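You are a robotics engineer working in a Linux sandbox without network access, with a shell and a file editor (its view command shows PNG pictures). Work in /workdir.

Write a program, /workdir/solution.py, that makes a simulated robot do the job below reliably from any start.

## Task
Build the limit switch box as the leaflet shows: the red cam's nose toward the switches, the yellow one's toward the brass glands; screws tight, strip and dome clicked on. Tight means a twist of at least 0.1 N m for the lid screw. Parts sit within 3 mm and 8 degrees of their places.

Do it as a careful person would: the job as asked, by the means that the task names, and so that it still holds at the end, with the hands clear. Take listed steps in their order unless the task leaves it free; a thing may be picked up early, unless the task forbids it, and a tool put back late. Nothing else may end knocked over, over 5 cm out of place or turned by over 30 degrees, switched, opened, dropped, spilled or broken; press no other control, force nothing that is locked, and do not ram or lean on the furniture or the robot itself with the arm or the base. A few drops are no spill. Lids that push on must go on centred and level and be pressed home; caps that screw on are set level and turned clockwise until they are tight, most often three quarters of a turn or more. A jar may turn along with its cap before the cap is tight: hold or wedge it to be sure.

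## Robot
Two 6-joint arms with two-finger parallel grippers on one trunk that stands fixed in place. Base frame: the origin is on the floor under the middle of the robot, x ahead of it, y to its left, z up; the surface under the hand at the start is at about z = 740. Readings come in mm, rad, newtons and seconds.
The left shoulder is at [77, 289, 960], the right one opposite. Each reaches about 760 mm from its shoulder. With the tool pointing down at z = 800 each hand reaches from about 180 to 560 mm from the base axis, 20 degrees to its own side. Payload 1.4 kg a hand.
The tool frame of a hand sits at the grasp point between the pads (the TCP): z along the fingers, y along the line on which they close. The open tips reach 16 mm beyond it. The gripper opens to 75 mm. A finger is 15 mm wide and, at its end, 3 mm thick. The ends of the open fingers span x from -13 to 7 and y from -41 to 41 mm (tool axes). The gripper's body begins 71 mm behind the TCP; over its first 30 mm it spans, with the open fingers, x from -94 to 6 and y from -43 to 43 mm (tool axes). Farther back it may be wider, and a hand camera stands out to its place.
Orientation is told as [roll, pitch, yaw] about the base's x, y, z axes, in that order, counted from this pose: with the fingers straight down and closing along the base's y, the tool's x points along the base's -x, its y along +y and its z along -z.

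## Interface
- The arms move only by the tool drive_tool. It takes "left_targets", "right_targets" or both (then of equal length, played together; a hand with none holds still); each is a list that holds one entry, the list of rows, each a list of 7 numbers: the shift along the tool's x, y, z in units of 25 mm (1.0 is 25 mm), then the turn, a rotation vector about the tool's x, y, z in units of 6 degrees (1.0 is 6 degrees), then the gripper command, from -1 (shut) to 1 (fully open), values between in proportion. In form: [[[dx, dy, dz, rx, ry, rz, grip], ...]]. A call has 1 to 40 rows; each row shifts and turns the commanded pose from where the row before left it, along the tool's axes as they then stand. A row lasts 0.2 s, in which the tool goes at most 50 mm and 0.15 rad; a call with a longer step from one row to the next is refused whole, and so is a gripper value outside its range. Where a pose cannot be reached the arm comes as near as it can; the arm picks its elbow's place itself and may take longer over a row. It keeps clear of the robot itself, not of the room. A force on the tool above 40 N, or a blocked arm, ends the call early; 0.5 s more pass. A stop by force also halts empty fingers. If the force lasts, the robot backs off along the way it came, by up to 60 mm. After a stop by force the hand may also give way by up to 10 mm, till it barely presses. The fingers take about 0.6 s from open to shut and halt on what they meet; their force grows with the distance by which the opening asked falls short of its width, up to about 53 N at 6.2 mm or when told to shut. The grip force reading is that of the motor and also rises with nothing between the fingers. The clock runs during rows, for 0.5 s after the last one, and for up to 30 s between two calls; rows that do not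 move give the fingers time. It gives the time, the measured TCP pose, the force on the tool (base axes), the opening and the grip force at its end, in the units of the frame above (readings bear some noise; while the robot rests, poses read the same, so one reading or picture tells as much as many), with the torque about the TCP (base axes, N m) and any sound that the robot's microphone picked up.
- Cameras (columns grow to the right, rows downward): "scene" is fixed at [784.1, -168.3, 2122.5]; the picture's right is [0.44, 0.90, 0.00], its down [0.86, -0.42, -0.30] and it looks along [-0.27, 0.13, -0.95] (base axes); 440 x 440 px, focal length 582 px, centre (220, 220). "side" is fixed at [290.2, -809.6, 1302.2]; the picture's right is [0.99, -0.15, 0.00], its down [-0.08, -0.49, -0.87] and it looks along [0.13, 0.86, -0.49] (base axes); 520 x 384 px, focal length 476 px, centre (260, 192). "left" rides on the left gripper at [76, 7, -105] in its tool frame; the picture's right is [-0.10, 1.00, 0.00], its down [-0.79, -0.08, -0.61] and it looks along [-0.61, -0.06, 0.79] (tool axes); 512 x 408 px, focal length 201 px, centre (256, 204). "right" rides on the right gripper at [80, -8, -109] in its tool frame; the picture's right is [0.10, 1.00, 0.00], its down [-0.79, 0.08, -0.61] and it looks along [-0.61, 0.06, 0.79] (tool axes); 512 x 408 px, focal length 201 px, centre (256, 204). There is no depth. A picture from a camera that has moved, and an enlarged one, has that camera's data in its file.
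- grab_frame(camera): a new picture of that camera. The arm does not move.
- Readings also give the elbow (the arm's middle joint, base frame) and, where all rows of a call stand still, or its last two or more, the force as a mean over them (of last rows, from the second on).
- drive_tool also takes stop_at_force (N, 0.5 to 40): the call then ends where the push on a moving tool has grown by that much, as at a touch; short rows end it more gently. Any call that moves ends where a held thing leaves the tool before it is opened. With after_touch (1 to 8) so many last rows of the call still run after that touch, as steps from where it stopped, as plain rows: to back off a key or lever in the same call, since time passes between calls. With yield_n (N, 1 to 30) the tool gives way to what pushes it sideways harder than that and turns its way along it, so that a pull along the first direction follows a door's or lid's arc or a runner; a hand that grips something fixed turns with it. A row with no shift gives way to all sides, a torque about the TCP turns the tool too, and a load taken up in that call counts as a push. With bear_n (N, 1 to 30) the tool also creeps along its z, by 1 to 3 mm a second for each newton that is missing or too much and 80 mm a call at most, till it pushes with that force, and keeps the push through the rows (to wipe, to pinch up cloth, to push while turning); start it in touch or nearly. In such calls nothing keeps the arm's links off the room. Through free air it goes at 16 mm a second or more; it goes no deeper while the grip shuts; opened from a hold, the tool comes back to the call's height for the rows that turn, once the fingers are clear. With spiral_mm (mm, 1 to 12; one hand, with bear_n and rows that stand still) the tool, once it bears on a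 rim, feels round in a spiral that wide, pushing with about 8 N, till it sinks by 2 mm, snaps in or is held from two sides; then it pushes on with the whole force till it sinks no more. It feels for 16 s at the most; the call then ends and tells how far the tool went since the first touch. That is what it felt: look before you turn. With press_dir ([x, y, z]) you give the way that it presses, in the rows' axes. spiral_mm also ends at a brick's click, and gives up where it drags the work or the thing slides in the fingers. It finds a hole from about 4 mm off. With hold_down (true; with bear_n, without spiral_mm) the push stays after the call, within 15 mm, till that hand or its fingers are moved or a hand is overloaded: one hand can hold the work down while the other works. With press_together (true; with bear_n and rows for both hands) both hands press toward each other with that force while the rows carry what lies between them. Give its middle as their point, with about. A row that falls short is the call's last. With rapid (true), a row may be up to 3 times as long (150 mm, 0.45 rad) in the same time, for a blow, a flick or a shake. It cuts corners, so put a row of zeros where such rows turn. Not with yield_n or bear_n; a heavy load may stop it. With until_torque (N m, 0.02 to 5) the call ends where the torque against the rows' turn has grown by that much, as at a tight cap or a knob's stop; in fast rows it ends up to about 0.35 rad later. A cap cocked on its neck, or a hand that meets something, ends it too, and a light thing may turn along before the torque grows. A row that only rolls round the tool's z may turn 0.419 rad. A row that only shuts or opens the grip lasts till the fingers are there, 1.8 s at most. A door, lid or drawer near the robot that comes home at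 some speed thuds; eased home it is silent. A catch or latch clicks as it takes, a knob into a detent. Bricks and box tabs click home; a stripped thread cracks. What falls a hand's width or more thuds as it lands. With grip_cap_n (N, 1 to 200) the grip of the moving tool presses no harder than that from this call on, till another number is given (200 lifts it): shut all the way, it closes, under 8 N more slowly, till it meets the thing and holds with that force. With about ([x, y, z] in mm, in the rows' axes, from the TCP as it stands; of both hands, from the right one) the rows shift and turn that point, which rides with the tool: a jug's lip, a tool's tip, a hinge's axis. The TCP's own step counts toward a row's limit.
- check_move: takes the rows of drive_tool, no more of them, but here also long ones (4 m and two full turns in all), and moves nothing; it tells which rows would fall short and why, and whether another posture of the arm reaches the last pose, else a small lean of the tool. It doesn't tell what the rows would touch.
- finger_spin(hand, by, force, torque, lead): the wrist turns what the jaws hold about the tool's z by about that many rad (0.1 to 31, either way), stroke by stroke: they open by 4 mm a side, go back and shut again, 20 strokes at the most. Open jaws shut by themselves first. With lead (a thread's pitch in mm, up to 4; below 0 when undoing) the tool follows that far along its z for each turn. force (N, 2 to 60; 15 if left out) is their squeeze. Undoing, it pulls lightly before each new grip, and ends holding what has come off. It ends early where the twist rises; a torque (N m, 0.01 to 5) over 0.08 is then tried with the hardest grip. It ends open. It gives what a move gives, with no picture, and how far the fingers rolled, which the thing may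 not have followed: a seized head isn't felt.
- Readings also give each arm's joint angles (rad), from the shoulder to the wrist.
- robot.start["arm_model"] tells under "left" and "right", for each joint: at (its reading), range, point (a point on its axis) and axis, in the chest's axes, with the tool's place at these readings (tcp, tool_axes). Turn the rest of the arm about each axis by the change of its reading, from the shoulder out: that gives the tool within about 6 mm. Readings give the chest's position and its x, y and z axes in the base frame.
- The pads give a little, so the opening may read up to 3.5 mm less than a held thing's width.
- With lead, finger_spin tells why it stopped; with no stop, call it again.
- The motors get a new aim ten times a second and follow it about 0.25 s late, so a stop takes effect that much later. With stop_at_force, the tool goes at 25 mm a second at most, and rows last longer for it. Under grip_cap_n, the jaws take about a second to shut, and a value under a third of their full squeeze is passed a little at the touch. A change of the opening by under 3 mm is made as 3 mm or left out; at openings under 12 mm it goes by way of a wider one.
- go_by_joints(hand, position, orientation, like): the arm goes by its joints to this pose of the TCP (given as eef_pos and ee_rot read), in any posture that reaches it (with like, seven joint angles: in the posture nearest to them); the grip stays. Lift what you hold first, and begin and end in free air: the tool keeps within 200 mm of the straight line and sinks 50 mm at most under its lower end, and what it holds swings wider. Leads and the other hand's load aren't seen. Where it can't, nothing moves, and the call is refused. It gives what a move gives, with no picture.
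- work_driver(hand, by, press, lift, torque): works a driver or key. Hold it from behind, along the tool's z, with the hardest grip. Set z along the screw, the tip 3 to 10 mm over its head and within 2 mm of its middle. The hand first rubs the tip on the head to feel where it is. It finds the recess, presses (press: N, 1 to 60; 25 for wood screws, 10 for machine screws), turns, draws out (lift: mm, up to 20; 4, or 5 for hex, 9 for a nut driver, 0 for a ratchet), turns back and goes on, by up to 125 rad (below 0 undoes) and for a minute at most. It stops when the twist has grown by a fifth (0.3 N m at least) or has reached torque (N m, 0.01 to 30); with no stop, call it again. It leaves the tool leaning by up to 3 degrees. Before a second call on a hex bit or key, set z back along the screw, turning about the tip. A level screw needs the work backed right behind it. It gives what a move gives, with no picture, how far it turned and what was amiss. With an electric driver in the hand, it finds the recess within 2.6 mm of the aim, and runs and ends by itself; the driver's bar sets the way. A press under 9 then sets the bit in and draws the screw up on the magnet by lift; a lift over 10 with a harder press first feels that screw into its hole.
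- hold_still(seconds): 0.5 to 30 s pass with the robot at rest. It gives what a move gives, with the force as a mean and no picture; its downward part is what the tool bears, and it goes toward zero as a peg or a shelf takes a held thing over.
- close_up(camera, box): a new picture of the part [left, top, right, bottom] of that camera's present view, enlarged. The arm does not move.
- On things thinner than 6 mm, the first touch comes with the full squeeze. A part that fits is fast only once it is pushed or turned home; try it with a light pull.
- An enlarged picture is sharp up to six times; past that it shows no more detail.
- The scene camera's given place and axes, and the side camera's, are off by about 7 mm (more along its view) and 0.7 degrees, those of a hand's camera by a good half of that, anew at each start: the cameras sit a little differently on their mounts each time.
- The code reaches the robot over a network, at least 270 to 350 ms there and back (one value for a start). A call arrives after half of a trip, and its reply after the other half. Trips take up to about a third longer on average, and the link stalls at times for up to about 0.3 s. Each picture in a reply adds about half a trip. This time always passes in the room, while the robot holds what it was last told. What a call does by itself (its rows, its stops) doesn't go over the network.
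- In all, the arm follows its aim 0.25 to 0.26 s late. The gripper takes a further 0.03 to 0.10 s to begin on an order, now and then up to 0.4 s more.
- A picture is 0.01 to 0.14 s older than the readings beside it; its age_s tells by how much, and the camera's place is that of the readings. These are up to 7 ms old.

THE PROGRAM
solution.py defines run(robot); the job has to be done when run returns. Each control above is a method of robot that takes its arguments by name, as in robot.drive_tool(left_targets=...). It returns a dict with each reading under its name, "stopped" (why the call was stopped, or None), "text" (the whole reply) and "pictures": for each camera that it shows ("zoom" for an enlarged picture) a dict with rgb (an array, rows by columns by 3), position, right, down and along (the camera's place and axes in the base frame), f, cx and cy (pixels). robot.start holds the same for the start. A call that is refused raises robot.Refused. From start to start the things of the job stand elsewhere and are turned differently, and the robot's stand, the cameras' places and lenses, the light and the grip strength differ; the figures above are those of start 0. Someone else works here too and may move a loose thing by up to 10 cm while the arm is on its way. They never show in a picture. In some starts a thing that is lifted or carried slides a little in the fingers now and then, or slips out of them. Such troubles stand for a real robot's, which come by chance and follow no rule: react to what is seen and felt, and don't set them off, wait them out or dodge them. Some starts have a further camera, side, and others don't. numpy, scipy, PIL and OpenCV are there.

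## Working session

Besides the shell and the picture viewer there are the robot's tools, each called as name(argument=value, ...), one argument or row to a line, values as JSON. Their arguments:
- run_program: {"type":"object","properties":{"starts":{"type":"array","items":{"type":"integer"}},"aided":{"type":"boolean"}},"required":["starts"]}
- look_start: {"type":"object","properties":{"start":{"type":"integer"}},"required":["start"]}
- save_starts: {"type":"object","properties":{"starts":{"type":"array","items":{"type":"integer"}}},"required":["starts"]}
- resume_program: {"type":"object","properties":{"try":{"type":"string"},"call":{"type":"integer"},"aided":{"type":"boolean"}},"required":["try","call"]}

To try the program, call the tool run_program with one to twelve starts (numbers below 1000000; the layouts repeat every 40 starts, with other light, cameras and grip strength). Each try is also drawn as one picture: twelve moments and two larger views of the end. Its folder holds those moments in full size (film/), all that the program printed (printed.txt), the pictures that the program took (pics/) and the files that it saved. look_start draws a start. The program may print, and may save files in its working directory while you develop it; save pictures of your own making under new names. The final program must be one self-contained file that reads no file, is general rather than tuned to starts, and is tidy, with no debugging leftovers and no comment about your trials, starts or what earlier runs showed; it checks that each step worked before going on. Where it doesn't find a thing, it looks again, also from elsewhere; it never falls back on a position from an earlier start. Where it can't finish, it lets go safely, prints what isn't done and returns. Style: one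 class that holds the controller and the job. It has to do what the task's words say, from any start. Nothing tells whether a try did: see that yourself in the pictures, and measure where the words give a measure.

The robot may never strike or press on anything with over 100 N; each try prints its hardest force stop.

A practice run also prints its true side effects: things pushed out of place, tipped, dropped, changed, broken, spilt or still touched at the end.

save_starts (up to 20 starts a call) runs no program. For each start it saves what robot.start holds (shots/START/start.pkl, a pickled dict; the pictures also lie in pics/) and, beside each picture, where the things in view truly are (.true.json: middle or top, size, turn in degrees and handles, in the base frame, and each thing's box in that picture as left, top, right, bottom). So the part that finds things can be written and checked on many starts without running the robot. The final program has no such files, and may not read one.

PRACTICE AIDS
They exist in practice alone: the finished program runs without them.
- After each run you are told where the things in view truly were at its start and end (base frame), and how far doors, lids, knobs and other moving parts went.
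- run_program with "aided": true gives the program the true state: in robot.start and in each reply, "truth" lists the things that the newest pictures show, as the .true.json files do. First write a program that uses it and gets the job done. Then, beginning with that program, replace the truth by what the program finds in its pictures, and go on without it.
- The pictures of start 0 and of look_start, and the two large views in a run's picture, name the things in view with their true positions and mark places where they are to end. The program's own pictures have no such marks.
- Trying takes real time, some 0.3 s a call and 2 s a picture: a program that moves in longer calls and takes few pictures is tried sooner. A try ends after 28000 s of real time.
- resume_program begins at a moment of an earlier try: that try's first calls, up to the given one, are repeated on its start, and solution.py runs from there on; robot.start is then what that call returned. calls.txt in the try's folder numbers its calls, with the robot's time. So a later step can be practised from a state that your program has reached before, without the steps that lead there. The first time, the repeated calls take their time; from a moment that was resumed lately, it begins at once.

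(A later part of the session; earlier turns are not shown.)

```bash
cd /workdir; cat src/i_plan.py
```

```text
    # ------------------------------------------------------------ planning a grip

    def trouble(self, hand, tools, openings, rises, but, press=0, least=0.7):
        """What it costs to work at each tool pose, coming down from the rises above it and pressing by so many N.

        It is infinite where a joint's limit is near, or less than the least room is left.
        """
        arm = self.arms[hand]
        room, slack = np.full(len(tools), FAR), np.where(tools[:, 2, 2] < -0.4, 1.0, 0.0)
        openings = np.broadcast_to(np.round(openings), len(tools))
        for rise in rises:
            left = np.flatnonzero((room > least) & (slack > 0.05))
            q, spare = motor_joints(arm, shifted(tools[left], rise * way_out(tools[left])))
            if press and rise == rises[0]:
                aim = q - press * wind_up(arm, q)
                guard = clearance(self.arm_balls(hand, aim, hand_balls(20))[1], [(np.eye(4), GUARDED)], 0)
                spare = np.where(guard > 0, np.minimum(spare, joint_room(arm, aim) + 0.04), 0)
            slack[left] = np.minimum(slack[left], spare)
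            for opening in set(openings[left]):
                these = (openings[left] == opening) & (spare > 0.05)
                if these.any():
                    gaps = self.room(hand, q[these], hand_balls(opening), but)
                    room[left[these]] = np.minimum(room[left[these]], gaps)
        cost = 1.5 * np.maximum(1 - room / 7, 0) ** 2 + 25 * np.maximum(0.3 - slack, 0) ** 2 + 2 * (1 + tools[:, 2, 2])
        cost += 3 * np.maximum(0.7 - room, 0)
        for off in (tools - tool for which, tool in self.mishaps if which == hand):
            cost += 2 * np.exp(-(off[:, :2, 3] ** 2).sum(1) / 60 ** 2 - (off[:, :3, :3] ** 2).sum((1, 2)) / 0.6 ** 2)
        return np.where((room > least) & (slack > 0.05), cost, np.inf)

    def blindness(self, hand, tools, costs, point, but):
        """The costs of these tool poses, raised where the point is hidden from the hand's camera."""
        index = np.flatnonzero(np.isfinite(costs))
        sight = point + ((tools[index] @ self.mount[hand])[:, None, :3, 3] - point) * np.geomspace(0.05, 1, 22)[:, None]
        room = clearance(np.concatenate([sight, 0 * sight[..., :1]], -1), [(np.eye(4), TRUNK), *self.obstacles(but)], 0)
        return costs + np.bincount(index, np.clip(1.5 - 0.5 * room, 0, 3), len(costs))

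    def pick_costs(self, hand, name, X, index, askew=False):
        """For these holds of a part at X: the cost of picking it up, and its twin pose that allows this."""
        kind_ = self.things[name]['kind']
        tools, widths, costs = (column[index] for column in holds(kind_, askew))
        twins = X @ KINDS[kind_]['twins']
        at = (twins[:, None] @ tools).reshape(-1, 4, 4)
        cost = self.trouble(hand, at, np.tile(np.minimum(widths + 11, WIDE), len(twins)), (0, HOVER, 10, 30), [name],
                            least=0.7 - 4.5 * askew)
        cost = self.blindness(hand, shifted(at, 20 * UP), cost, apply(X, model_of(kind_)['middle']), [name, *PLATES])
        cost = cost.reshape(len(twins), -1)
        return cost.min(0) + costs, twins[cost.argmin(0)]

    def seat_costs(self, hand, name, tools, widths):
        """For these holds of a part: the cost of bringing it to its seat, and the twin seat that allows this."""
        step, box = STEPS[name], self.things['base']['X']
        seats = step['seat'] @ KINDS[step['kind']]['twins']
        at = (box @ seats[:, None] @ tools).reshape(-1, 4, 4)
        level = np.abs(at[:, 2, 1]) < 0.1
        cost = np.full(len(at), np.inf)
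        cost[level] = self.trouble(hand, at[level], np.tile(widths + 7, len(seats))[level],
                                   (0, step['clear'] + 30, 8, 20, 40), [name], 20 * step['click'])
        if name in SCREWS:
            mouth = apply(box @ step['seat'], step['entry'] * UP)
            cost = self.blindness(hand, shifted(at, step['entry'] * UP), cost, mouth, [name])
        eye_level = at[:, 2, :3] @ unit(self.mount[hand][:3, 3] - 12 * UP)
        cost = (cost + 8 * step['click'] * (1 + at[:, 2, 2]) + 10 * np.maximum(0.65 - eye_level, 0) ** 2).reshape(len(seats), -1)
        return cost.min(0), seats[cost.argmin(0)]

    def plan_lean(self, hand, name, G):
        """A cost, and the lean in the fingers with which a screw goes best to its seat, give or take 5 degrees."""
        leans = np.arange(-20, 21, 5)
        costs = self.seat_costs(hand, name, inverse(leant(G, leans)), np.full(len(leans), 10))[0]
        costs = (costs[:-2] + costs[1:-1] + costs[2:]) / 3
        return costs.min(), leans[1 + costs.argmin()]

    def plan_swing(self, hand, G, side):
        """For swinging a screw to this side: a cost, the way out from the lid's boss, and the tool's pose about the head."""
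        hold = pose(rot_z(90 - 90 * side) @ DOWN) @ pose(at=-apply(G, HEAD * UP))
        frames = pose(axis_turns(2, np.radians(np.arange(0, 360, 15))))
        costs = self.trouble(hand, self.things['base']['X'] @ frames @ shifted(hold, (40, 0, 112)), 11, (0, 40), SCREWS)
        return costs.min(), frames[costs.argmin()], hold

    def upending_cost(self, hand, name):
        """What it costs this hand to swing a screw upright and bring it to its seat."""
        return self.plan_lean(hand, name, UPENDED)[0] + 0.5 * max(self.plan_swing(hand, UPENDED, side)[0] for side in BOTH)

    def settled(self, name):
        """A part's pose, raised or lowered till it rests on the table or a plate."""
        X = self.things[name]['X']
        points = apply(X, model_of(self.things[name]['kind'])['point'])
        plates = [(self.things[plate]['X'], KINDS[plate]['blocks']) for plate in PLATES if plate in self.things]
        shifts = np.arange(-8, 8, 0.25)
        room = clearance(np.c_[points, np.zeros(len(points))] + shifts[:, None, None] * [0, 0, 1, 0], plates)
        return shifted(X, shifts[np.argmax(room > 0.4)] * UP) if room[0] < 0.4 < room[-1] else X

    def plan(self, name, askew=False):
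        """The best next move of a part: straight to its seat, or to a spot where it can be taken better."""
        X, options = self.settled(name), [dict(cost=np.inf)]
        tools, widths, costs = holds(STEPS[name]['kind'])
        picks = {hand: self.pick_costs(hand, name, X, slice(None), askew) for hand in HANDS}
        seats = {hand: self.seat_costs(hand, name, tools, widths) for hand in HANDS}
        for hand, (cost, _) in seats.items() if name in SCREWS else ():
            swings = (np.abs(leaning(inverse(tools))) < 80) & (widths == 11)
            cost[swings] = np.minimum(cost[swings], 0.5 + self.upending_cost(hand, name))

        def option(hand, k, cost, **goal):
            tool, width, _ = (column[k] for column in holds(STEPS[name]['kind'], askew))
            return dict(cost=cost, hand=hand, tool=tool, width=width, twin=inverse(X) @ picks[hand][1][k], askew=askew, **goal)

        def cheapest(cost):
            index = np.argsort(cost + self.dice.uniform(0, 1.5, len(cost)))[:60]
            return index[np.isfinite(cost[index])]

        for hand in () if askew else HANDS:
            cost = picks[hand][0] + seats[hand][0]
            options.append(option(hand, cost.argmin(), cost.min(), seat=seats[hand][1][cost.argmin()]))
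        takes = {hand: cheapest(picks[hand][0]) for hand in HANDS}
        gives = {hand: cheapest(seats[hand][0] + costs) for hand in HANDS}
        for put, lying, cost in self.stopovers(name) if any(map(len, takes.values())) else ():
            least = min(option['cost'] for option in options)
            onward = np.inf if least > REGRIP + cost else -1
            for hand, index in gives.items():
                if len(index) and onward > 0:
                    onward = min(onward, (self.pick_costs(hand, name, lying, index)[0] + seats[hand][0][index]).min())
            onward = min(onward, 30 + 10 * (1 - abs(lying[2, :3] @ KINDS[STEPS[name]['kind']]['rests'][0][2])))
            for hand, index in takes.items():
                if len(index) and 0 < onward < least - REGRIP - cost:
                    put_cost, poses = self.pick_costs(hand, name, put, index, askew)
                    total = 0.5 * (picks[hand][0][index] + put_cost) + onward + REGRIP + cost
                    options.append(option(hand, index[total.argmin()], total.min(), put=poses[total.argmin()]))
        best = min(options, key=lambda option: option['cost'])
        if np.isinf(best['cost']) and askew:
            raise RuntimeError(f'no grip reaches the {name}')
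        return best if np.isfinite(best['cost']) else self.plan(name, True)

    def stopovers(self, name):
        """Poses on free spots at which a part could be let go: each with how it will then lie, and a cost."""
        kind_ = STEPS[name]['kind']
        radius = model_of(kind_)['radius']
        grid = np.array([(x, y, TABLE + 4) for x in range(290, 480, 15) for y in range(-400, 401, 15)], float)
        spot = np.array([(x, y, 0, 0) for x in range(-99, 100, 9) for y in range(-99, 100, 9) if np.hypot(x, y) < radius + 12], float)
        rims = grid[:, None] + np.c_[ring(radius + 10, n=8), np.zeros(8)]
        on_plate = self.taken(rims.reshape(-1, 3), but=[other for other in self.things if other not in PLATES]).reshape(-1, 8)
        grid[:, 2] = TABLE + 8 * on_plate.all(1)
        free = clearance(np.c_[grid + 3 * UP, 0 * grid[:, 0]][:, None] + spot, self.obstacles([name]), 0) > 0
        free &= ~self.taken(grid + 4 * UP, radius + 22, [name, *PLATES])
        merit = np.where(free, self.dice.uniform(0, 20, len(grid)) - 0.3 * np.abs(grid[:, 0] - 360), -np.inf)
        spots = []
        for y in (0, 170, -170, 0, 330, -330):
            best = np.argmax(merit - 0.5 * np.abs(grid[:, 1] - y))
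            if np.isfinite(merit[best]):
                spots.append(grid[best])
            merit[np.linalg.norm(grid - grid[best], axis=1) < 60] = -np.inf
        usual, *others = KINDS[kind_]['rests']
        ways = [(usual, usual, 0)]
        if abs(self.things[name]['X'][2, :3] @ usual[2]) < 0.8:
            ways += [(lean @ usual, usual, 3) for turn in (22, -22) for lean in (rot_x(turn), rot_y(turn))]
        ways += [(rest, rest, 5) for rest in others] + ([(self.things[name]['X'][:3, :3], usual, 15)] if self.load else [])
        for (R, rest, cost), spot, turn in itertools.product(ways, spots, range(0, 360, 45)):
            spin = rot_z(turn + self.dice.uniform(0, 45))
            yield *(shifted(resting(kind_, spin @ way, spot), (spot[2] - TABLE + 0.5) * UP) for way in (R, rest)), cost

    def plan_aside(self):
        """Where the load can be let go as it is held, if need be from a little above the table."""
        hand, name = self.load['hand'], self.load['name']
        spots = [*self.stopovers(name), (self.load['home'], None, 1)]
        puts, costs = zip(*[(shifted(put, drop * UP) @ twin, cost + drop) for put, _, cost in spots
                            for twin in KINDS[self.load['kind']]['twins'] for drop in (0, 5, 12)])
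        costs = costs + self.trouble(hand, np.array(puts) @ inverse(self.load['G']), self.load['width'] + 9, (0, HOVER), [name])
        if np.isinf(costs.min()):
            raise RuntimeError(f'there is no spot to put the {name} down')
        return puts[costs.argmin()]

    def site_trouble(self, site):
        """How much harder than usual the near parts are to take, and the screws to put in, with the box standing there."""
        known, self.things = self.things, {name: dict(thing) for name, thing in self.things.items()}
        self.move_box(site)
        near = [name for name in STEPS if name not in self.fitted() and size(gap(site, self.things[name]['X']), 0) < 180]
        costs = [min(self.pick_costs(hand, name, self.settled(name), slice(1, None, 3))[0].min() for hand in HANDS) for name in near]
        self.things['lid'].update(X=site @ STEPS['lid']['seat'])
        costs += [min(self.upending_cost(hand, name) for hand in HANDS) for name in SCREWS]
        self.things = known
        return np.clip(np.array(costs) - 3, 0, [4] * len(near) + [12, 12]).sum()

    def plan_site(self):
        """A move of the base to where both arms can work on it, slanting and clear of the parts; None if it stands well."""
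        X = self.things['base']['X']
        x, y, turn = np.array([(*X[:2, 3], heading(X)), *itertools.product(
            range(290, 481, 10), range(-170, 211, 10), (10, 25, 40, 55, 190, 205, 220, 235))]).T
        sites = pose(axis_turns(2, np.radians(turn)), np.c_[x, y, np.full(len(x), TABLE)])
        foot = np.array([(a, b, 4, 0) for a in range(-70, 71, 20) for b in (-42, 0, 42)], float)
        level = clearance(carried(sites, foot), self.obstacles(self.fitted()), 0) > 8
        room = clearance(carried(sites, filling(np.array([block(88, 50, 0, 32)]))), self.obstacles([*self.fitted(), *PLATES]), 0)
        costs = ((x - 370) / 70) ** 2 + ((y - 50) / 130) ** 2 + (((turn + 62) % 180 - 90) / 22) ** 2 + 3 * (1 - room / FAR) ** 2
        cost_at = functools.cache(lambda k: costs[k] + self.site_trouble(sites[k]))
        worth = cost_at(0) - 1.5 + 10 * (angle(X[:3, 2], UP) > 2.5)
        better = np.flatnonzero(level & (room > 10) & (costs < worth))
        better, best = better[np.argsort(costs[better])], dict(cost=np.inf)
        tools, widths, _ = holds('base')
        for hand in HANDS if len(better) else ():
            picks = self.pick_costs(hand, 'base', X, slice(None))[0]
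            index = np.flatnonzero(picks < picks.min() + 4)
            for k in better[np.unique((len(better) * np.linspace(0, 0.999, 60) ** 2).astype(int))] if len(index) else ():
                move = 0.3 * (picks[index] + self.pick_costs(hand, 'base', sites[k], index)[0])
                if costs[k] + move.min() < best['cost'] - 0.3 and cost_at(k) < min(worth, best['cost'] - move.min()):
                    best = dict(cost=cost_at(k) + move.min(), hand=hand, tool=tools[index[move.argmin()]], width=widths[0],
                                twin=np.eye(4), put=sites[k])
        self.note('SITE', cost_at(0), best['cost'], X[:2, 3], heading(X), best.get('put', X)[:2, 3], heading(best.get('put', X)))
        return best if 'put' in best else None
```

```bash
cd /workdir; cat src/k_screw.py src/m_job.py; cat dev/full.py dev/tail.py
```

```text
    # ------------------------------------------------------------ driving the screws

    def plan_driver(self):
        """The grip for the driver. The nearer the hand is to its axis, the better the camera sees the screw."""
        X, best = self.things['driver']['X'], dict(cost=np.inf)
        for tilt, hand, twin in itertools.product(range(30, 66, 5), HANDS, KINDS['driver']['twins']):
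            tool = X @ twin @ driver_hold(tilt)
            cost = ((tilt - 30) / 14) ** 2 + self.trouble(hand, np.array([tool, shifted(tool, 50 * UP)]), WIDE, (0, 45), ['driver']).max()
            if cost < best['cost'] and np.isfinite(self.trouble(hand, drawn_back(tool, HOVER, 'driver')[None], WIDE, [0], ['driver'])[0]):
                cost += max(self.plan_driving(hand, driver_hold(tilt), name)[0] for name in SCREWS)
                if cost < best['cost']:
                    best = dict(cost=cost, hand=hand, tool=driver_hold(tilt), width=42, twin=twin)
        if np.isinf(best['cost']):
            raise RuntimeError('no grip takes the driver to the screws')
        return best

    def plan_driving(self, hand, hold, name):
        """A cost, the driver's seat in a screw, and the pose in which the other hand can hold the lid down."""
        box, helper = self.things['base']['X'], HANDS[hand == 'left']
        recess = apply(STEPS[name]['seat'], RECESS * UP)
        seats = pose(axis_turns(2, np.radians(np.arange(0, 360, 10))), recess)
        tools = box @ seats @ hold
        toward_box = unit((seats @ hold)[:, :2, 2]) @ unit(-recess[:2])
        costs = self.trouble(hand, tools, 42, (-8, 55), ['driver'], 14) + 3 * np.maximum(0.2 - toward_box, 0) ** 2
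        rests = np.array([pose(rot_z(turn) @ rot_y(tilt) @ DOWN, (x, y, LID_TOP + 6 * np.sin(np.radians(abs(tilt))))) @ pose(at=-16 * UP)
                          for x in (-45, 45) for y in (-22, 0, 22) for tilt in range(-45, 46, 15) for turn in range(0, 360, 20)])
        rest_costs = (self.trouble(helper, box @ rests, 16, (8, 45), (), HOLD_DOWN + 4)
                      + 1.4 - np.linalg.norm(rests[:, :2, 3] - recess[:2], axis=1) / 100)
        order = np.argsort(rest_costs + self.dice.uniform(0, 3, len(rests)))[:min(np.isfinite(rest_costs).sum(), 360)]

        def swept(arm, X, rise, press, own):
            """Balls round the arm above X, at X, and at the aim with which it presses there."""
            high, low = motor_joints(self.arms[arm], np.array([shifted(X, rise * UP), X]))[0]
            true, guarded = self.arm_balls(arm, np.stack([high, low, low - press * wind_up(self.arms[arm], low)], 1), own)
            return np.array([true[:, [0, 1, 1]], guarded]).reshape(2, len(X), 3 * len(own) + 30, 4)

        own = np.vstack([carried(inverse(hold), filling(KINDS['driver']['blocks'][:2])), rough_hand(42)])
        best = np.inf, None, None
        while len(order) and np.isinf(best[0]):
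            index, order = np.split(order, [90])
            others = swept(helper, box @ rests[index], 45, HOLD_DOWN, rough_hand(16))
            for k in np.flatnonzero(np.isfinite(costs)):
                room = between(others, swept(hand, tools[k:k + 1], 55, 14, own)).min(0)
                total = np.where(room > 15, costs[k] + rest_costs[index] + 4 * np.maximum(1 - room / 60, 0) ** 2, np.inf)
                if total.min() < best[0]:
                    best = total.min(), seats[k], rests[index[total.argmin()]]
        return best

    def hold_down(self, hand, rest):
        """Presses on the lid with the fingertips, since the driver would turn the loose box along."""
        self.set_grip(hand, 16)
        self.go_to(hand, self.things['base']['X'] @ shifted(rest, 45 * UP), alone=False)
        if not self.watch_box(hand, 12):
            raise RuntimeError('the box is not where it was')
        rest = self.things['base']['X'] @ rest
        self.reach(hand, shifted(rest, 8 * UP), 3)
        self.glide(hand, shifted(rest, -6 * UP), 2)
        self.press(hand, HOLD_DOWN)
        self.note('HOLD', gap(rest, self.tool(hand)) * [1, 1, 1, 57, 57, 57], self.now[f'{hand}_ft_force'])
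        if np.linalg.norm(gap(rest, self.tool(hand))[:3]) > 10:
            raise RuntimeError(f'the {hand} hand slid off the lid')

    def tighten(self, name):
        """Drives a screw in till the clutch clicks. The driver runs as long as it is pressed."""
        if not self.load:
            self.pick('driver', self.plan_driver())
            self.things['stand']['X'] = self.load['home'] @ inverse(IN_STAND)
        hand, helper = self.load['hand'], HANDS[self.load['hand'] == 'left']
        cost, seat, rest = self.plan_driving(hand, inverse(self.load['G']), name)
        self.note('DRIVING', name, cost, angle(self.load['G'][:3, 2], -UP))
        if np.isinf(cost):
            raise RuntimeError(f'the driver does not reach the {name}')
        self.go_to(hand, self.over(seat, 55))
        self.hold_down(helper, rest)
        self.watch_load()
        self.reach(hand, self.over(seat, 20), 3)
        self.offset(seat, 8)
        self.line_up(seat, 8)
        self.glide(hand, self.over(seat, -6), 0.7, 1.5)
        if np.hypot(*self.offset(seat)[:2]) > 3:
            raise RuntimeError(f'the driver missed the head of the {name}')
        self.press(hand, 12)
        for force in np.linspace(12.5, 21, 18):
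            self.note('running', (inverse(self.things['base']['X']) @ self.things['driver']['X'])[:3, 3] - seat[:3, 3], self.now[f'{hand}_ft_force'], self.now[f'{hand}_wrist_torque'])
            clicked = 'heard: click' in self.heard
            if clicked:
                break
            self.stand_still(hand, 1, press=force)
        self.press(hand, 0.5)
        self.glide(hand, self.over(seat, 8), 2, 1.5)
        self.glide(hand, self.over(seat, 55))
        self.back_off(helper)
        if not (clicked and self.confirm(hand, name, shifted(STEPS[name]['seat'], -THREAD * UP))):
            raise RuntimeError(f'the {name} did not come tight')

    def stow_driver(self):
        if self.load:
            hand, self.load['host'] = self.load['hand'], 'stand'
            self.watch_load()
            self.insert(IN_STAND, dict(entry=60, clear=62, click=False))
            self.let_go(HOVER)
            self.watch(hand, 'driver', 8)
        elif not self.inspect('driver'):
            raise RuntimeError('the driver is not in its stand')

    # ------------------------------------------------------------ the job

    def back_off(self, hand):
        """Draws a hand straight up till it is clear of things. A load comes along, unless it sits fast."""
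        self.press(hand, 0)
        if not self.held(hand) and self.opening[hand] < 10:
            self.set_grip(hand, self.width(hand) + 8)
        for pace in (4, 8, 8, 10, 10, 10):
            goal = shifted(self.tool(hand), 20 * UP)
            q, slack = motor_joints(self.arms[hand], goal)
            if self.room(hand, self.joints(hand)[None])[0] > MARGIN or slack < 0 or self.arms_apart(hand, q[None])[0] < 3:
                break
            self.glide(hand, goal, pace, 1)
            if self.held(hand) and goal[2, 3] - self.tool(hand)[2, 3] > 16:
                self.press(hand, 0)
                self.let_go(20)
        self.aim[hand] = self.joints(hand)

    def recover(self):
        """After a mishap: draws the hands clear, sees where the box is, and lays a part that is still held aside."""
        hands = sorted(set(HANDS) - self.parked, key=lambda hand: (not self.held(hand), hand))
        for hand in hands:
            self.back_off(hand)
        if len(hands) > 1:
            self.park(hands[1])
            self.back_off(hands[0])
        if self.load and self.load['name'] == 'base':
            self.put_down(self.load['home'])
        if 'driver' in self.things:
            self.find_box()
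        if self.load and self.load['name'] in STEPS:
            self.put_down(self.plan_aside())

    def persist(self, action, *arguments):
        """Tries an action till it works, each time in a somewhat different way."""
        self.mishaps = []
        for attempt in range(TRIES):
            try:
                if attempt:
                    self.recover()
                return action(*arguments)
            except (RuntimeError, ValueError, self.robot.Refused) as mishap:
                self.note('MISHAP', mishap)
                print(f'Mishap: {mishap}')
                self.mishaps += [(hand, self.tool(hand)) for hand in HANDS if hand not in self.parked]
        raise RuntimeError(f'it went wrong {TRIES} times')

    def site_base(self):
        for _ in range(3):
            plan = self.plan_site()
            if not plan:
                return
            self.things['base']['firm'] = firmness(2, 1)
            self.pick('base', plan)
            self.put_down(plan['put'])
            if not self.watch_box(plan['hand'], 8):
                raise RuntimeError('the base does not stand where it was put')

    def fit(self, name):
        """Takes a part to its seat, by way of the table where it has to be gripped anew."""
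        step = STEPS[name]
        if name in self.things and self.things[name]['X'][2, 3] > TABLE + 35 and self.confirm(self.find_box(), name, step['seat']):
            return
        for _ in range(5):
            if name not in self.things:
                self.seek(name)
            elif name in self.tried:
                near = apply(self.things[name]['X'], model_of(step['kind'])['middle'])
                if not self.inspect(name):
                    self.seek(name, near)
            self.tried.add(name)
            plan = self.plan(name)
            self.note('PLAN', name, plan['hand'], plan['cost'], 'put' in plan, plan['width'], angle((plan.get('seat', plan.get('put')) @ plan['tool'])[:3, 2], -UP))
            self.pick(name, plan)
            if 'seat' in plan:
                if name in SCREWS:
                    plan['seat'] = self.point_down(name)
                self.insert(plan['seat'], step)
                self.let_go(step['clear'] + 30)
                if not self.confirm(plan['hand'], name, plan['seat']):
                    raise RuntimeError(f'the {name} is not seen in its seat')
                return
            self.put_down(plan['put'])
        raise RuntimeError(f'no grip takes the {name} to its seat')

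    def point_down(self, name):
        """Swings the held screw till it points along the fingers, and grips it hard. Returns the seat that suits the hold."""
        hand = self.load['hand']
        cost, lean = self.plan_lean(hand, name, self.load['G'])
        springs = dict.fromkeys(BOTH, 7.0)      # by how many degrees it falls short on either side
        for stroke in range(6):
            costs, seats = self.seat_costs(hand, name, inverse(self.load['G'])[None], np.array([self.load['width']]))
            if costs[0] < cost + 0.3 + 0.6 * stroke:
                self.set_grip(hand, 0, grip_cap_n=200)
                self.note('firm', self.width(hand), self.now[f'{hand}_grip_force'], cost, costs[0])
                return seats[0]
            if np.isfinite(cost):
                side = 1 if lean > leaning(self.load['G']) else -1
                self.swing_screw(lean + side * springs[side])
                springs[side] = np.clip(springs[side] + side * (lean - leaning(self.load['G'])), 0, 20)
        raise RuntimeError(f'the {name} sits badly in the fingers')

    def leave(self):
        """Puts away what is still held, and takes the hands clear."""
        if self.load and self.load['name'] == 'driver':
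            self.recover()
            self.stow_driver()
        elif self.load:
            self.recover()
        for hand in sorted(set(HANDS) - self.parked):
            self.back_off(hand)
            self.park(hand)

    def build(self):
        def fitting(*names):
            return [(f'fit the {name}', self.fit, name) for name in names]

        todo = [('find the base', self.locate_base), ('find the driver', self.locate_tall_things),
                ('find the parts', self.locate_parts), ('set the base within reach', self.site_base), *fitting(*INSIDE),
                ('set the base within reach of the driver', self.site_base), *fitting('lid', *SCREWS),
                *[(f'tighten the {name}', self.tighten, name) for name in SCREWS],
                ('put the driver back', self.stow_driver), *fitting('drum', 'dome')]
        try:
            while todo:
                self.persist(*todo[0][1:])
                self.note('DONE', todo[0][0])
                del todo[0]
            print('The box is built.')
        except (RuntimeError, LookupError) as failure:
            print(f'Stopped, as {failure}. Not done:', '; '.join(words for words, *_ in todo))
        try:
            self.persist(self.leave)
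        except (RuntimeError, LookupError) as failure:
            print(f'The hands could not be cleared, as {failure}.')


def run(robot):
    Assembler(robot).build()

TRIES = 5
_persist, _drive = Assembler.persist, Assembler.drive


def persist(self, action, *args):
    try:
        return _persist(self, action, *args)
    except (RuntimeError, LookupError) as e:
        self.note('FAILED', args, e)
        if action.__name__ not in ('fit', 'tighten'): raise
        _persist(self, self.recover)


def drive(self, *a, **k):
    if self.robot.t > 2500: raise SystemError('time cap')
    return _drive(self, *a, **k)


Assembler.persist, Assembler.drive = persist, drive
_print = print
def print(*a, **k):
    if k or not a[0].startswith('Mishap'): _print(*a, **k)


def run(robot):
    a = Assembler(Spy(robot))
    try:
        a.build()
    except Exception:
        a.note(traceback.format_exc()); print('CRASHED')


# ================================================================ DEV
import pickle, time, os, traceback
np.set_printoptions(precision=2, suppress=True, linewidth=200)
NAMES = {'switch box base': 'base', 'micro switch': 'switch', 'switch spacer': 'spacer', 'terminal strip': 'strip', 'switch box lid': 'lid',
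         'lid screw': 'screw', 'beacon drum': 'drum', 'clear dome': 'dome', 'electric cross screwdriver': 'driver', 'red cam': 'red cam',
         'yellow cam': 'yellow cam', 'leaflet': 'leaflet'}
LOG = open('log.txt', 'a')


class Spy:
    def __init__(s, robot):
        s.r, s.start, s.n, s.Refused, s.truth, s.t = robot, robot.start, 0, robot.Refused, {}, 0
        s.keep(robot.start)

    def keep(s, reply):
        if reply.get('truth'):
            s.truth = reply['truth']

    def __getattr__(s, name):
        def call(**k):
            r = getattr(s.r, name)(**k)
            s.n += 1
            s.keep(r)
            s.t = r.get('time', s.t)
            if name != 'close_up':
                opts = {a: b for a, b in k.items() if not a.endswith('_targets')}
                odd = [l for l in r['text'].split('\n') if not l.startswith(('time', 'left_', 'right_', 'chest', 'truth')) and 'joints allow' not in l and 'stops so far' not in l]
                if r.get('stopped') or opts or any(odd):
                    print(f'   [{s.n}]', name, opts, r.get('stopped'), ' | '.join(odd)[:300], file=LOG, flush=True)
            return r
        return call


def note(self, *a):
    if a[0] == 'DONE': save_state(self, a[1].replace('fit the ', '').replace(' ', '_')); return
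    print(f'[{self.robot.n} {self.robot.t:.0f}s cpu{time.process_time():.0f}]', *[round(float(x), 2) if isinstance(x, (float, np.floating)) else x for x in a], file=LOG, flush=True)


Assembler.note = note
_look = Assembler.look


def look(self, hand, point, radius):
    view = _look(self, hand, point, radius)
    view['n'] = self.robot.n
    os.makedirs('views', exist_ok=True)
    keep = {k: v for k, v in view.items() if k not in ('image', 'blurred', 'rgb')}
    keep.update(jpg=cv2.imencode('.png', view['rgb'], [cv2.IMWRITE_PNG_COMPRESSION, 1])[1], things=self.things, load=self.load, point=point, radius=radius,
                tag=getattr(self, 'tag', ''), truth=self.robot.truth,
                state={k: v for k, v in self.__dict__.items() if k not in ('robot', 'now', 'lens', 'sightings')})
    pickle.dump(keep, open(f'views/{self.robot.n:04d}.pkl', 'wb'))
    return view


Assembler.look = look


def save_state(self, label):
    state = {k: v for k, v in self.__dict__.items() if k not in ('robot', 'now')}
    pickle.dump((state, self.robot.n), open(f'state_{label}.pkl', 'wb'))
    self.note('STATE', label)


def truth_things(robot):
    out = {}
    for t in robot.start['truth']:
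        if t['name'] in NAMES:
            out.setdefault(NAMES[t['name']], []).append(t)
    return out


def restore(robot, path, view=None):
    a = Assembler.__new__(Assembler); a.__dict__.update(pickle.load(open(path, 'rb'))[0]); a.robot, a.now = robot, robot.start
    if not hasattr(a, 'aim'): a.aim = {h: a.read(h) for h in HANDS}
    a.mishaps = []
    if not hasattr(a, 'tried'): a.tried = set()
    if not hasattr(a, 'pull'): a.pull = dict.fromkeys(HANDS, 0)
    if 'stand' not in a.things:
        X = a.things['driver']['X']; a.things['stand'] = dict(kind='stand', X=X, firm=firmness(5, 3)); a.things['driver'] = dict(kind='driver', X=X @ IN_STAND, firm=firmness(5, 3))
    a.things['base'].setdefault('firm', firmness(2, 1))
    if view: a.__dict__.update(pickle.load(open(view, 'rb'))['state'])
    if not hasattr(a, 'lead'): a.aim = {h: a.joints(h) for h in HANDS}; a.lead = dict.fromkeys(HANDS, np.zeros(6)); a.trim = dict(a.lead)
    return a
```

```bash
cd /workdir; sed -n 120,214p src/d_models.py; cat dev/t_dry.py dev/fake.py dev/mh.sh dev/lg.sh
```

```text
    for turn, z in itertools.product((90, 76, -76, 63, -63, 24, -24, 0), (8, 12, 4)):
        line = rot_z(turn)[:, 0]
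        nose = max((CAM_RIM @ line[:2]).max() - 11.5, 0)
        grips += grip(line * nose / 2 + z * UP, round(23 + nose), [turn], cost=0.15 * nose + 0.05 * abs(z - 8))
    return grips


def spins(count):
    return [pose(rot_z(360 * k / count)) for k in range(count)]


def kind(colour, bodies, spacing, blocks, rests=(UPRIGHT,), twins=spins(1), grips=(), squeeze=30, weight=0.0,
         likes=(), telling=None, least=0.7):
    """What is known of a kind of thing.

    rests are the ways it may lie, the usual one first; twins are the poses in which it is the same as
    it is; squeeze is the force to hold it with. likes are the turns after which it looks much the same,
    unless seen along the telling axis; least is the quality that a fit must have to be believed.
    """
    return dict(colour=colour, bodies=bodies, spacing=spacing, blocks=np.array(blocks, float), rests=rests,
                twins=np.array(twins), grips=list(grips), squeeze=squeeze, weight=weight,
                likes=[UPRIGHT, *likes], telling=telling, least=least)


def flips(height, twins):
    return twins + [twin @ pose(rot_x(180), height * UP) for twin in twins]


ALL_ROUND = range(0, 180, 15)
PLATES = ('rib plate', 'tube plate')
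STOOD, IN_STAND = 'driver in its stand', pose(at=6 * UP)
RIBS, TUBES = (-40, 15, 70), (35, 75)
KINDS = {
    'base': kind('grey', base_bodies(), 1.5, [
        block(70, 44, 0, 36, corner=5), block(4, 4, 36, 113), block(10.4, 28.3, 36, 43.3, 35),
        *[part for s in BOTH for part in (block(3.5, 40, 36, 52.6, s * 58.5), block(58, 3.5, 36, 52.6, 0, s * 40.5),
                                          block(13, 11, 36, 47, s * 74.5, corner=5), post(1.5, 36, 70, -35, s * 9.5),
                                          block(7, 4, 31, 46, s * 24, -46))]],
        grips=grip((0, 0, 98), 8, [0, 90]), squeeze=200, weight=11.7, least=0.6),
    'leaflet': kind('white', [prism(rect(153, 209, 153), -3, 0, colour='white', at=pose(rot_y(-59), 1.5 * UP))], 5,
                    [block(104 - 0.3 * z, 214, 0, z + 20, 96 + 0.3 * z) for z in range(0, 260, 20)]),
    'driver': kind('orange', driver_bodies(), 0.8, [block(21, 21, 112, 220, corner=6), block(31, 14.5, 86, 112, corner=14),
                                                    post(3.3, 0, 86)], twins=spins(2), squeeze=200, weight=3.3, least=0.65),
    'stand': kind('plate', stand_bodies(), 1.5, [block(35, 53, 0, 70)], twins=spins(2), least=0.6),
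    STOOD: kind('orange', [placed(body, IN_STAND) for body in driver_bodies()] + stand_bodies(), 2.5,
                [block(37, 55, 0, 72), block(31, 26, 0, 232, corner=12)], twins=spins(2), least=0.6),
    'rib plate': kind('plate', plate_bodies(82.5, 107) + [prism(rect(13, 5, -50, y), 8, 14, weight=3.0) for y in RIBS], 2.5,
                      [block(82.5, 107, 0, 8, corner=5), *[block(13, 5, 8, 14, -50, y) for y in RIBS]]),
    'tube plate': kind('plate', plate_bodies(110, 106) + [body for y in TUBES for body in (
        turned((6.5, 8), (6.5, 25), x=-70, y=y, n=16, weight=4.0), mark(ring(3.3, -70, y, 12), 25, weight=6.0))], 2.5,
                       [block(110, 106, 0, 8, corner=5), *[post(7, 8, 26, -70, y) for y in TUBES]]),
    'lid': kind('black', lid_bodies(), 1.5,
                [block(62.2, 44.2, 0, 43, corner=12.6), block(87.6, 11, 0, 5.2, corner=5), post(27.5, 43, 53), post(21.8, 53, 57)],
                twins=spins(2), grips=grip((0, 0, 48.5), 55, ALL_ROUND), squeeze=200, weight=3.2),
    'drum': kind('yellow', drum_bodies(), 0.8, [post(19, 0, 24)], [UPRIGHT, rot_x(180), rot_x(90), rot_y(90)], spins(2),
                 grip((0, 0, 13), 38, ALL_ROUND)),
    'dome': kind('glass', dome_bodies(), 0.8, [post(24.5, 0, 30)], [UPRIGHT, rot_x(90)], spins(24),
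                 grip((0, 0, 15), 49), squeeze=20, likes=[rot_z(k) @ rot_x(18) for k in (0, 120, 240)], least=0.65),
    **{f'{colour} cam': kind(colour, cam_bodies(colour), 0.6, [post(11.5, 0, 16), block(9, 6, 0, 16, 8.2, corner=4)],
                             [UPRIGHT, rot_x(90) @ rot_z(-24)], grips=cam_grips(), likes=[rot_x(180)])
       for colour in ('red', 'yellow')},
    'strip': kind('green', strip_bodies(), 0.6, [block(7, 24, 0, 16)], [UPRIGHT, rot_y(90), rot_x(180)], spins(2),
                  [way for y in (0, 16, -16) for way in grip((0, y, 10.5), 14, [0], cost=abs(y) / 4)]
                  + grip((0, 0, 10.5), 48) + grip((0, 0, 8), 48) + grip((0, 0, 8), 16, [0], 90, 1),
                  likes=[rot_y(turn) for turn in (90, 180, 270)]),
    'switch': kind('blue', switch_bodies(), 0.5, [block(8, 14, 0, 10, 2), block(14, 11.5, 2.5, 7.5, 3.3)],
                   [UPRIGHT, rot_x(180), rot_x(90), rot_x(-90)],
                   grips=grip((1, 0, 5), 28) + grip((1, 0, 7.5), 28, cost=0.5) + grip((5, 0, 5.5), 28, cost=0.5)
                   + grip((-2, 0, 5.5), 28, cost=0.5) + grip((2, 0, 5), 10, [0], 90, 1)),
    'spacer': kind('white', spacer_bodies(), 0.5, [block(6, 14, 0, 6)], [UPRIGHT, rot_y(90), rot_x(90)], flips(6, spins(2)),
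                   [way for z in (3.7, 2.3) for way in grip((0, 0, z), 28) + grip((0, 0, z), 12, [0], cost=1)]),
    'screw': kind('grey', screw_bodies(), 0.35, [post(2.9, 0, 15), post(5.5, 15, 19)], [rot_y(78), rot_x(180)], spins(24),
                  grip((0, 0, 16.5), 11) + grip((0, 0, 8), 5.8, cost=1) + grip((0, 0, 9.5), 19, [0], 90, 2),
                  squeeze=200, least=0.65),
}


@functools.cache
def model_of(name):
    model = shape(KINDS[name]['bodies'], KINDS[name]['spacing'])
    middle = (model['point'].min(0) + model['point'].max(0)) / 2
    radius, spacing = np.linalg.norm(model['point'] - middle, axis=1).max(), KINDS[name]['spacing']
    return dict(model, middle=middle, radius=radius, spacing=spacing, fine=max(0.2, 0.25 * spacing))


@functools.cache
def fingers_at(opening):
    return shape(finger_bodies(opening), 0.7)


@functools.lru_cache(2)
def box_model(parts):
    """The base with these parts on it, each told by its kind and the 16 numbers of its seat."""
    bodies = [placed(body, np.reshape(seat, (4, 4))) for name, *seat in parts for body in KINDS[name]['bodies']]
    return shape(KINDS['base']['bodies'] + bodies, 1.2)
# whole job offline, perception stubbed: tests planning, routes, vantages
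from t_lay import *
A=Assembler
def drive_tool(s,_d=Fake.drive_tool,**k):
    r=_d(s,**k); r.update(text='heard: click',stopped=None)
    a=s.a
    if a.load: r[a.load['hand']+'_grip_width']=a.load['width']
    elif getattr(a,'want',None): h,w=a.want; r[h+'_grip_width']=max(r[h+'_grip_width'],w)
    return r
Fake.drive_tool=drive_tool
_pick=A.pick
def pick(s,name,plan):
    s.want=plan['hand'],plan['width']
    try: _pick(s,name,plan)
    finally: s.want=None
A.pick=pick
A.watch=lambda s,*a:None
def watch_load(s): s.load['seen']=True; return []
A.watch_load=watch_load
A.watch_box=lambda s,*a:True
A.press=lambda s,h,f:s.stand_still(h,3)
_wu,_drive=fake.wind_up,A.drive
def drive(s,*a,**k):
    fake.wind_up=lambda arm,q:0*q
    try: return _drive(s,*a,**k)
    finally: fake.wind_up=_wu
A.drive=drive
_put=A.put_down
def put_down(s,put):
    n=s.load['name']; _put(s,put); K=KINDS[s.things[n]['kind']]
    if n=='base': s.move_box(put); return
    R=min((swing(put[:3,:3]@tw[:3,:3]@r[2],UP) for r in K['rests'] for tw in K['twins']),key=lambda R:np.linalg.norm(rotvec(R)))
    s.things[n]['X']=pose(R@put[:3,:3],put[:3,3])
A.put_down=put_down
def engage(s,seat,entry): s.line_up(seat,entry+4); s.glide(s.load['hand'],s.over(seat,entry-2)); return entry-2
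A.engage=engage
_swing=A.swing_screw
def swing_screw(s,lean):
    l0=leaning(s.load['G']); _swing(s,lean); s.load['G']=leant(s.load['G'],lean-7*np.sign(lean-l0))
A.swing_screw=swing_screw
def look(s,hand,point,radius): return dict(camera=s.tool(hand)@s.mount[hand])
A.look=look; A.facing=lambda s,v,but=():v
fake.identify=lambda k,X,v:(2,X,firmness(1,1))
def confirm(s,hand,name,seat): s.things[name].update(X=s.things['base']['X']@seat,seat=seat); return True
A.confirm=confirm
def find_box(s):
    for attempt in range(6):
        wanted=unit([*s.dice.normal(0,0.4,2),-1])
        h=s.vantage(HANDS,apply(s.things['base']['X'],50*UP),300+15*attempt,lambda along,q:-3*along@wanted,list(s.things))
        if h: return h
    raise LookupError('box')
A.find_box=find_box
_v=A.vantage
def vantage(s,*a,**k):
    h=_v(s,*a,**k); s.nv[h is None]+=1; return h
A.vantage=vantage
def sight_base(s,hand,span):
    def wish(along, q):
        novelty = np.min([np.linalg.norm((q - earlier) * [2, 2, 2, 1, 1, 0.6], axis=1) for earlier in s.stations[hand]], 0)
        return 4 * np.maximum(along[:, 2] + 0.7, 0) - np.minimum(novelty, 2)
    ok=s.vantage([hand],apply(s.things['base']['X'],50*UP),span,wish,['base'])
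    if ok: s.stations[hand].append(s.joints(hand))
    return bool(ok)
A.sight_base=sight_base
def locate_base(s):
    s.unseen=ANYTHING
    for h in HANDS: s.park(h)
    s.learn_arms(380,4)
def locate_tall(s): s.scan([(660, y, 860) for y in (330, 80, -200)], 430, 300, -0.6); s.unseen=LOW_THINGS; s.learn_arms(260,3)
def locate_parts(s):
    c=s.scan_table(); s.out.append(f'cells{len(c)}')
    for n in STEPS:
        if not s.inspect(n): s.out.append('NOINSPECT '+n)
A.locate_base,A.locate_tall_things,A.locate_parts=locate_base,locate_tall,locate_parts
def note(s,*a):
    if a[0]=='MISHAP': s.out.append(f'!{a[1]}@{s.last}')
    if a[0]=='DONE': s.last=a[1][-10:]
A.note=note
fake.print=lambda *a:None if a[0].startswith('Mishap') else cur.out.append(' '.join(a)[:70])
if __name__=='__main__':
  for k in map(int,sys.argv[1:]):
    t0=time.time(); cur=a=layout(k%40,k//40); a.robot.a=a; a.out=[]; a.nv=[0,0]; a.last=''
    if 'driver' not in a.things: print(k,'no driver in view'); continue
    a.build()
    print(k,*a.out,'vant',a.nv,'calls',a.robot.calls,f'{a.robot.rows*0.2+a.robot.calls*0.9:.0f}s cpu {time.time()-t0:.0f}s',flush=True)
# offline stand-in for the robot: moves only
from pm0 import *
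for f in sorted(glob.glob('/workdir/src/[f-y]_*.py'))[:1]: pass
exec(compile(''.join(open(f).read() for f in sorted(glob.glob('/workdir/src/[f-y]_*.py'))),'cls','exec'))
from scipy.spatial.transform import Rotation as Rot
class Fake:
    Refused=ValueError
    def __init__(s,k):
        s.start=pickle.load(open(f'/workdir/shots/{k}/start.pkl','rb')); s.now=dict(s.start); s.rows=0; s.calls=0
    def drive_tool(s,**k):
        s.now=dict(s.now); s.calls+=1
        for h in HANDS:
            if h+'_targets' in k:
                X=pose(Rot.from_euler('xyz',s.now[h+'_ee_rot']).as_matrix()@DOWN,s.now[h+'_eef_pos'])
                for r in k[h+'_targets'][0]:
                    assert np.linalg.norm(r[:3])<=2 and np.linalg.norm(r[3:6])*6<=8.59 or (np.linalg.norm(r[:5])<1e-6 and abs(r[5])<4),r
                    X=X@pose(rot(np.radians(r[3:6])*6),np.array(r[:3])*25); s.rows+=1
                s.now[h+'_eef_pos']=X[:3,3]; s.now[h+'_ee_rot']=Rot.from_matrix(X[:3,:3]@DOWN).as_euler('xyz'); s.now[h+'_grip_width']=(r[6]+1)*37.5
        return s.now
Assembler.note=lambda s,*a: None
#!/bin/bash
# mishaps of a run, with the step in which they came
for d in /workdir/runs/$1_start*; do echo -n "${d##*start}: "; grep "MISHAP\|FAILED\|STATE\|SLID" $d/log.txt | awk '/STATE/{s=$NF; next} /SLID/{next} {n=$1; $1=$2=$3=$4=""; printf "%s] %s (after %s); ", n, $0, substr(s,length(s)-12)}' | sed 's/  */ /g; s/the //g' | cut -c1-${W:-900}; echo; done | grep -v '^$'
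#!/bin/bash
# lg.sh run [pattern to drop]
grep -v "${2:- load \| box }" /workdir/runs/$1/log.txt | sed 's/ cpu[0-9]*//; s/  */ /g' | cut -c1-${W:-150}
```

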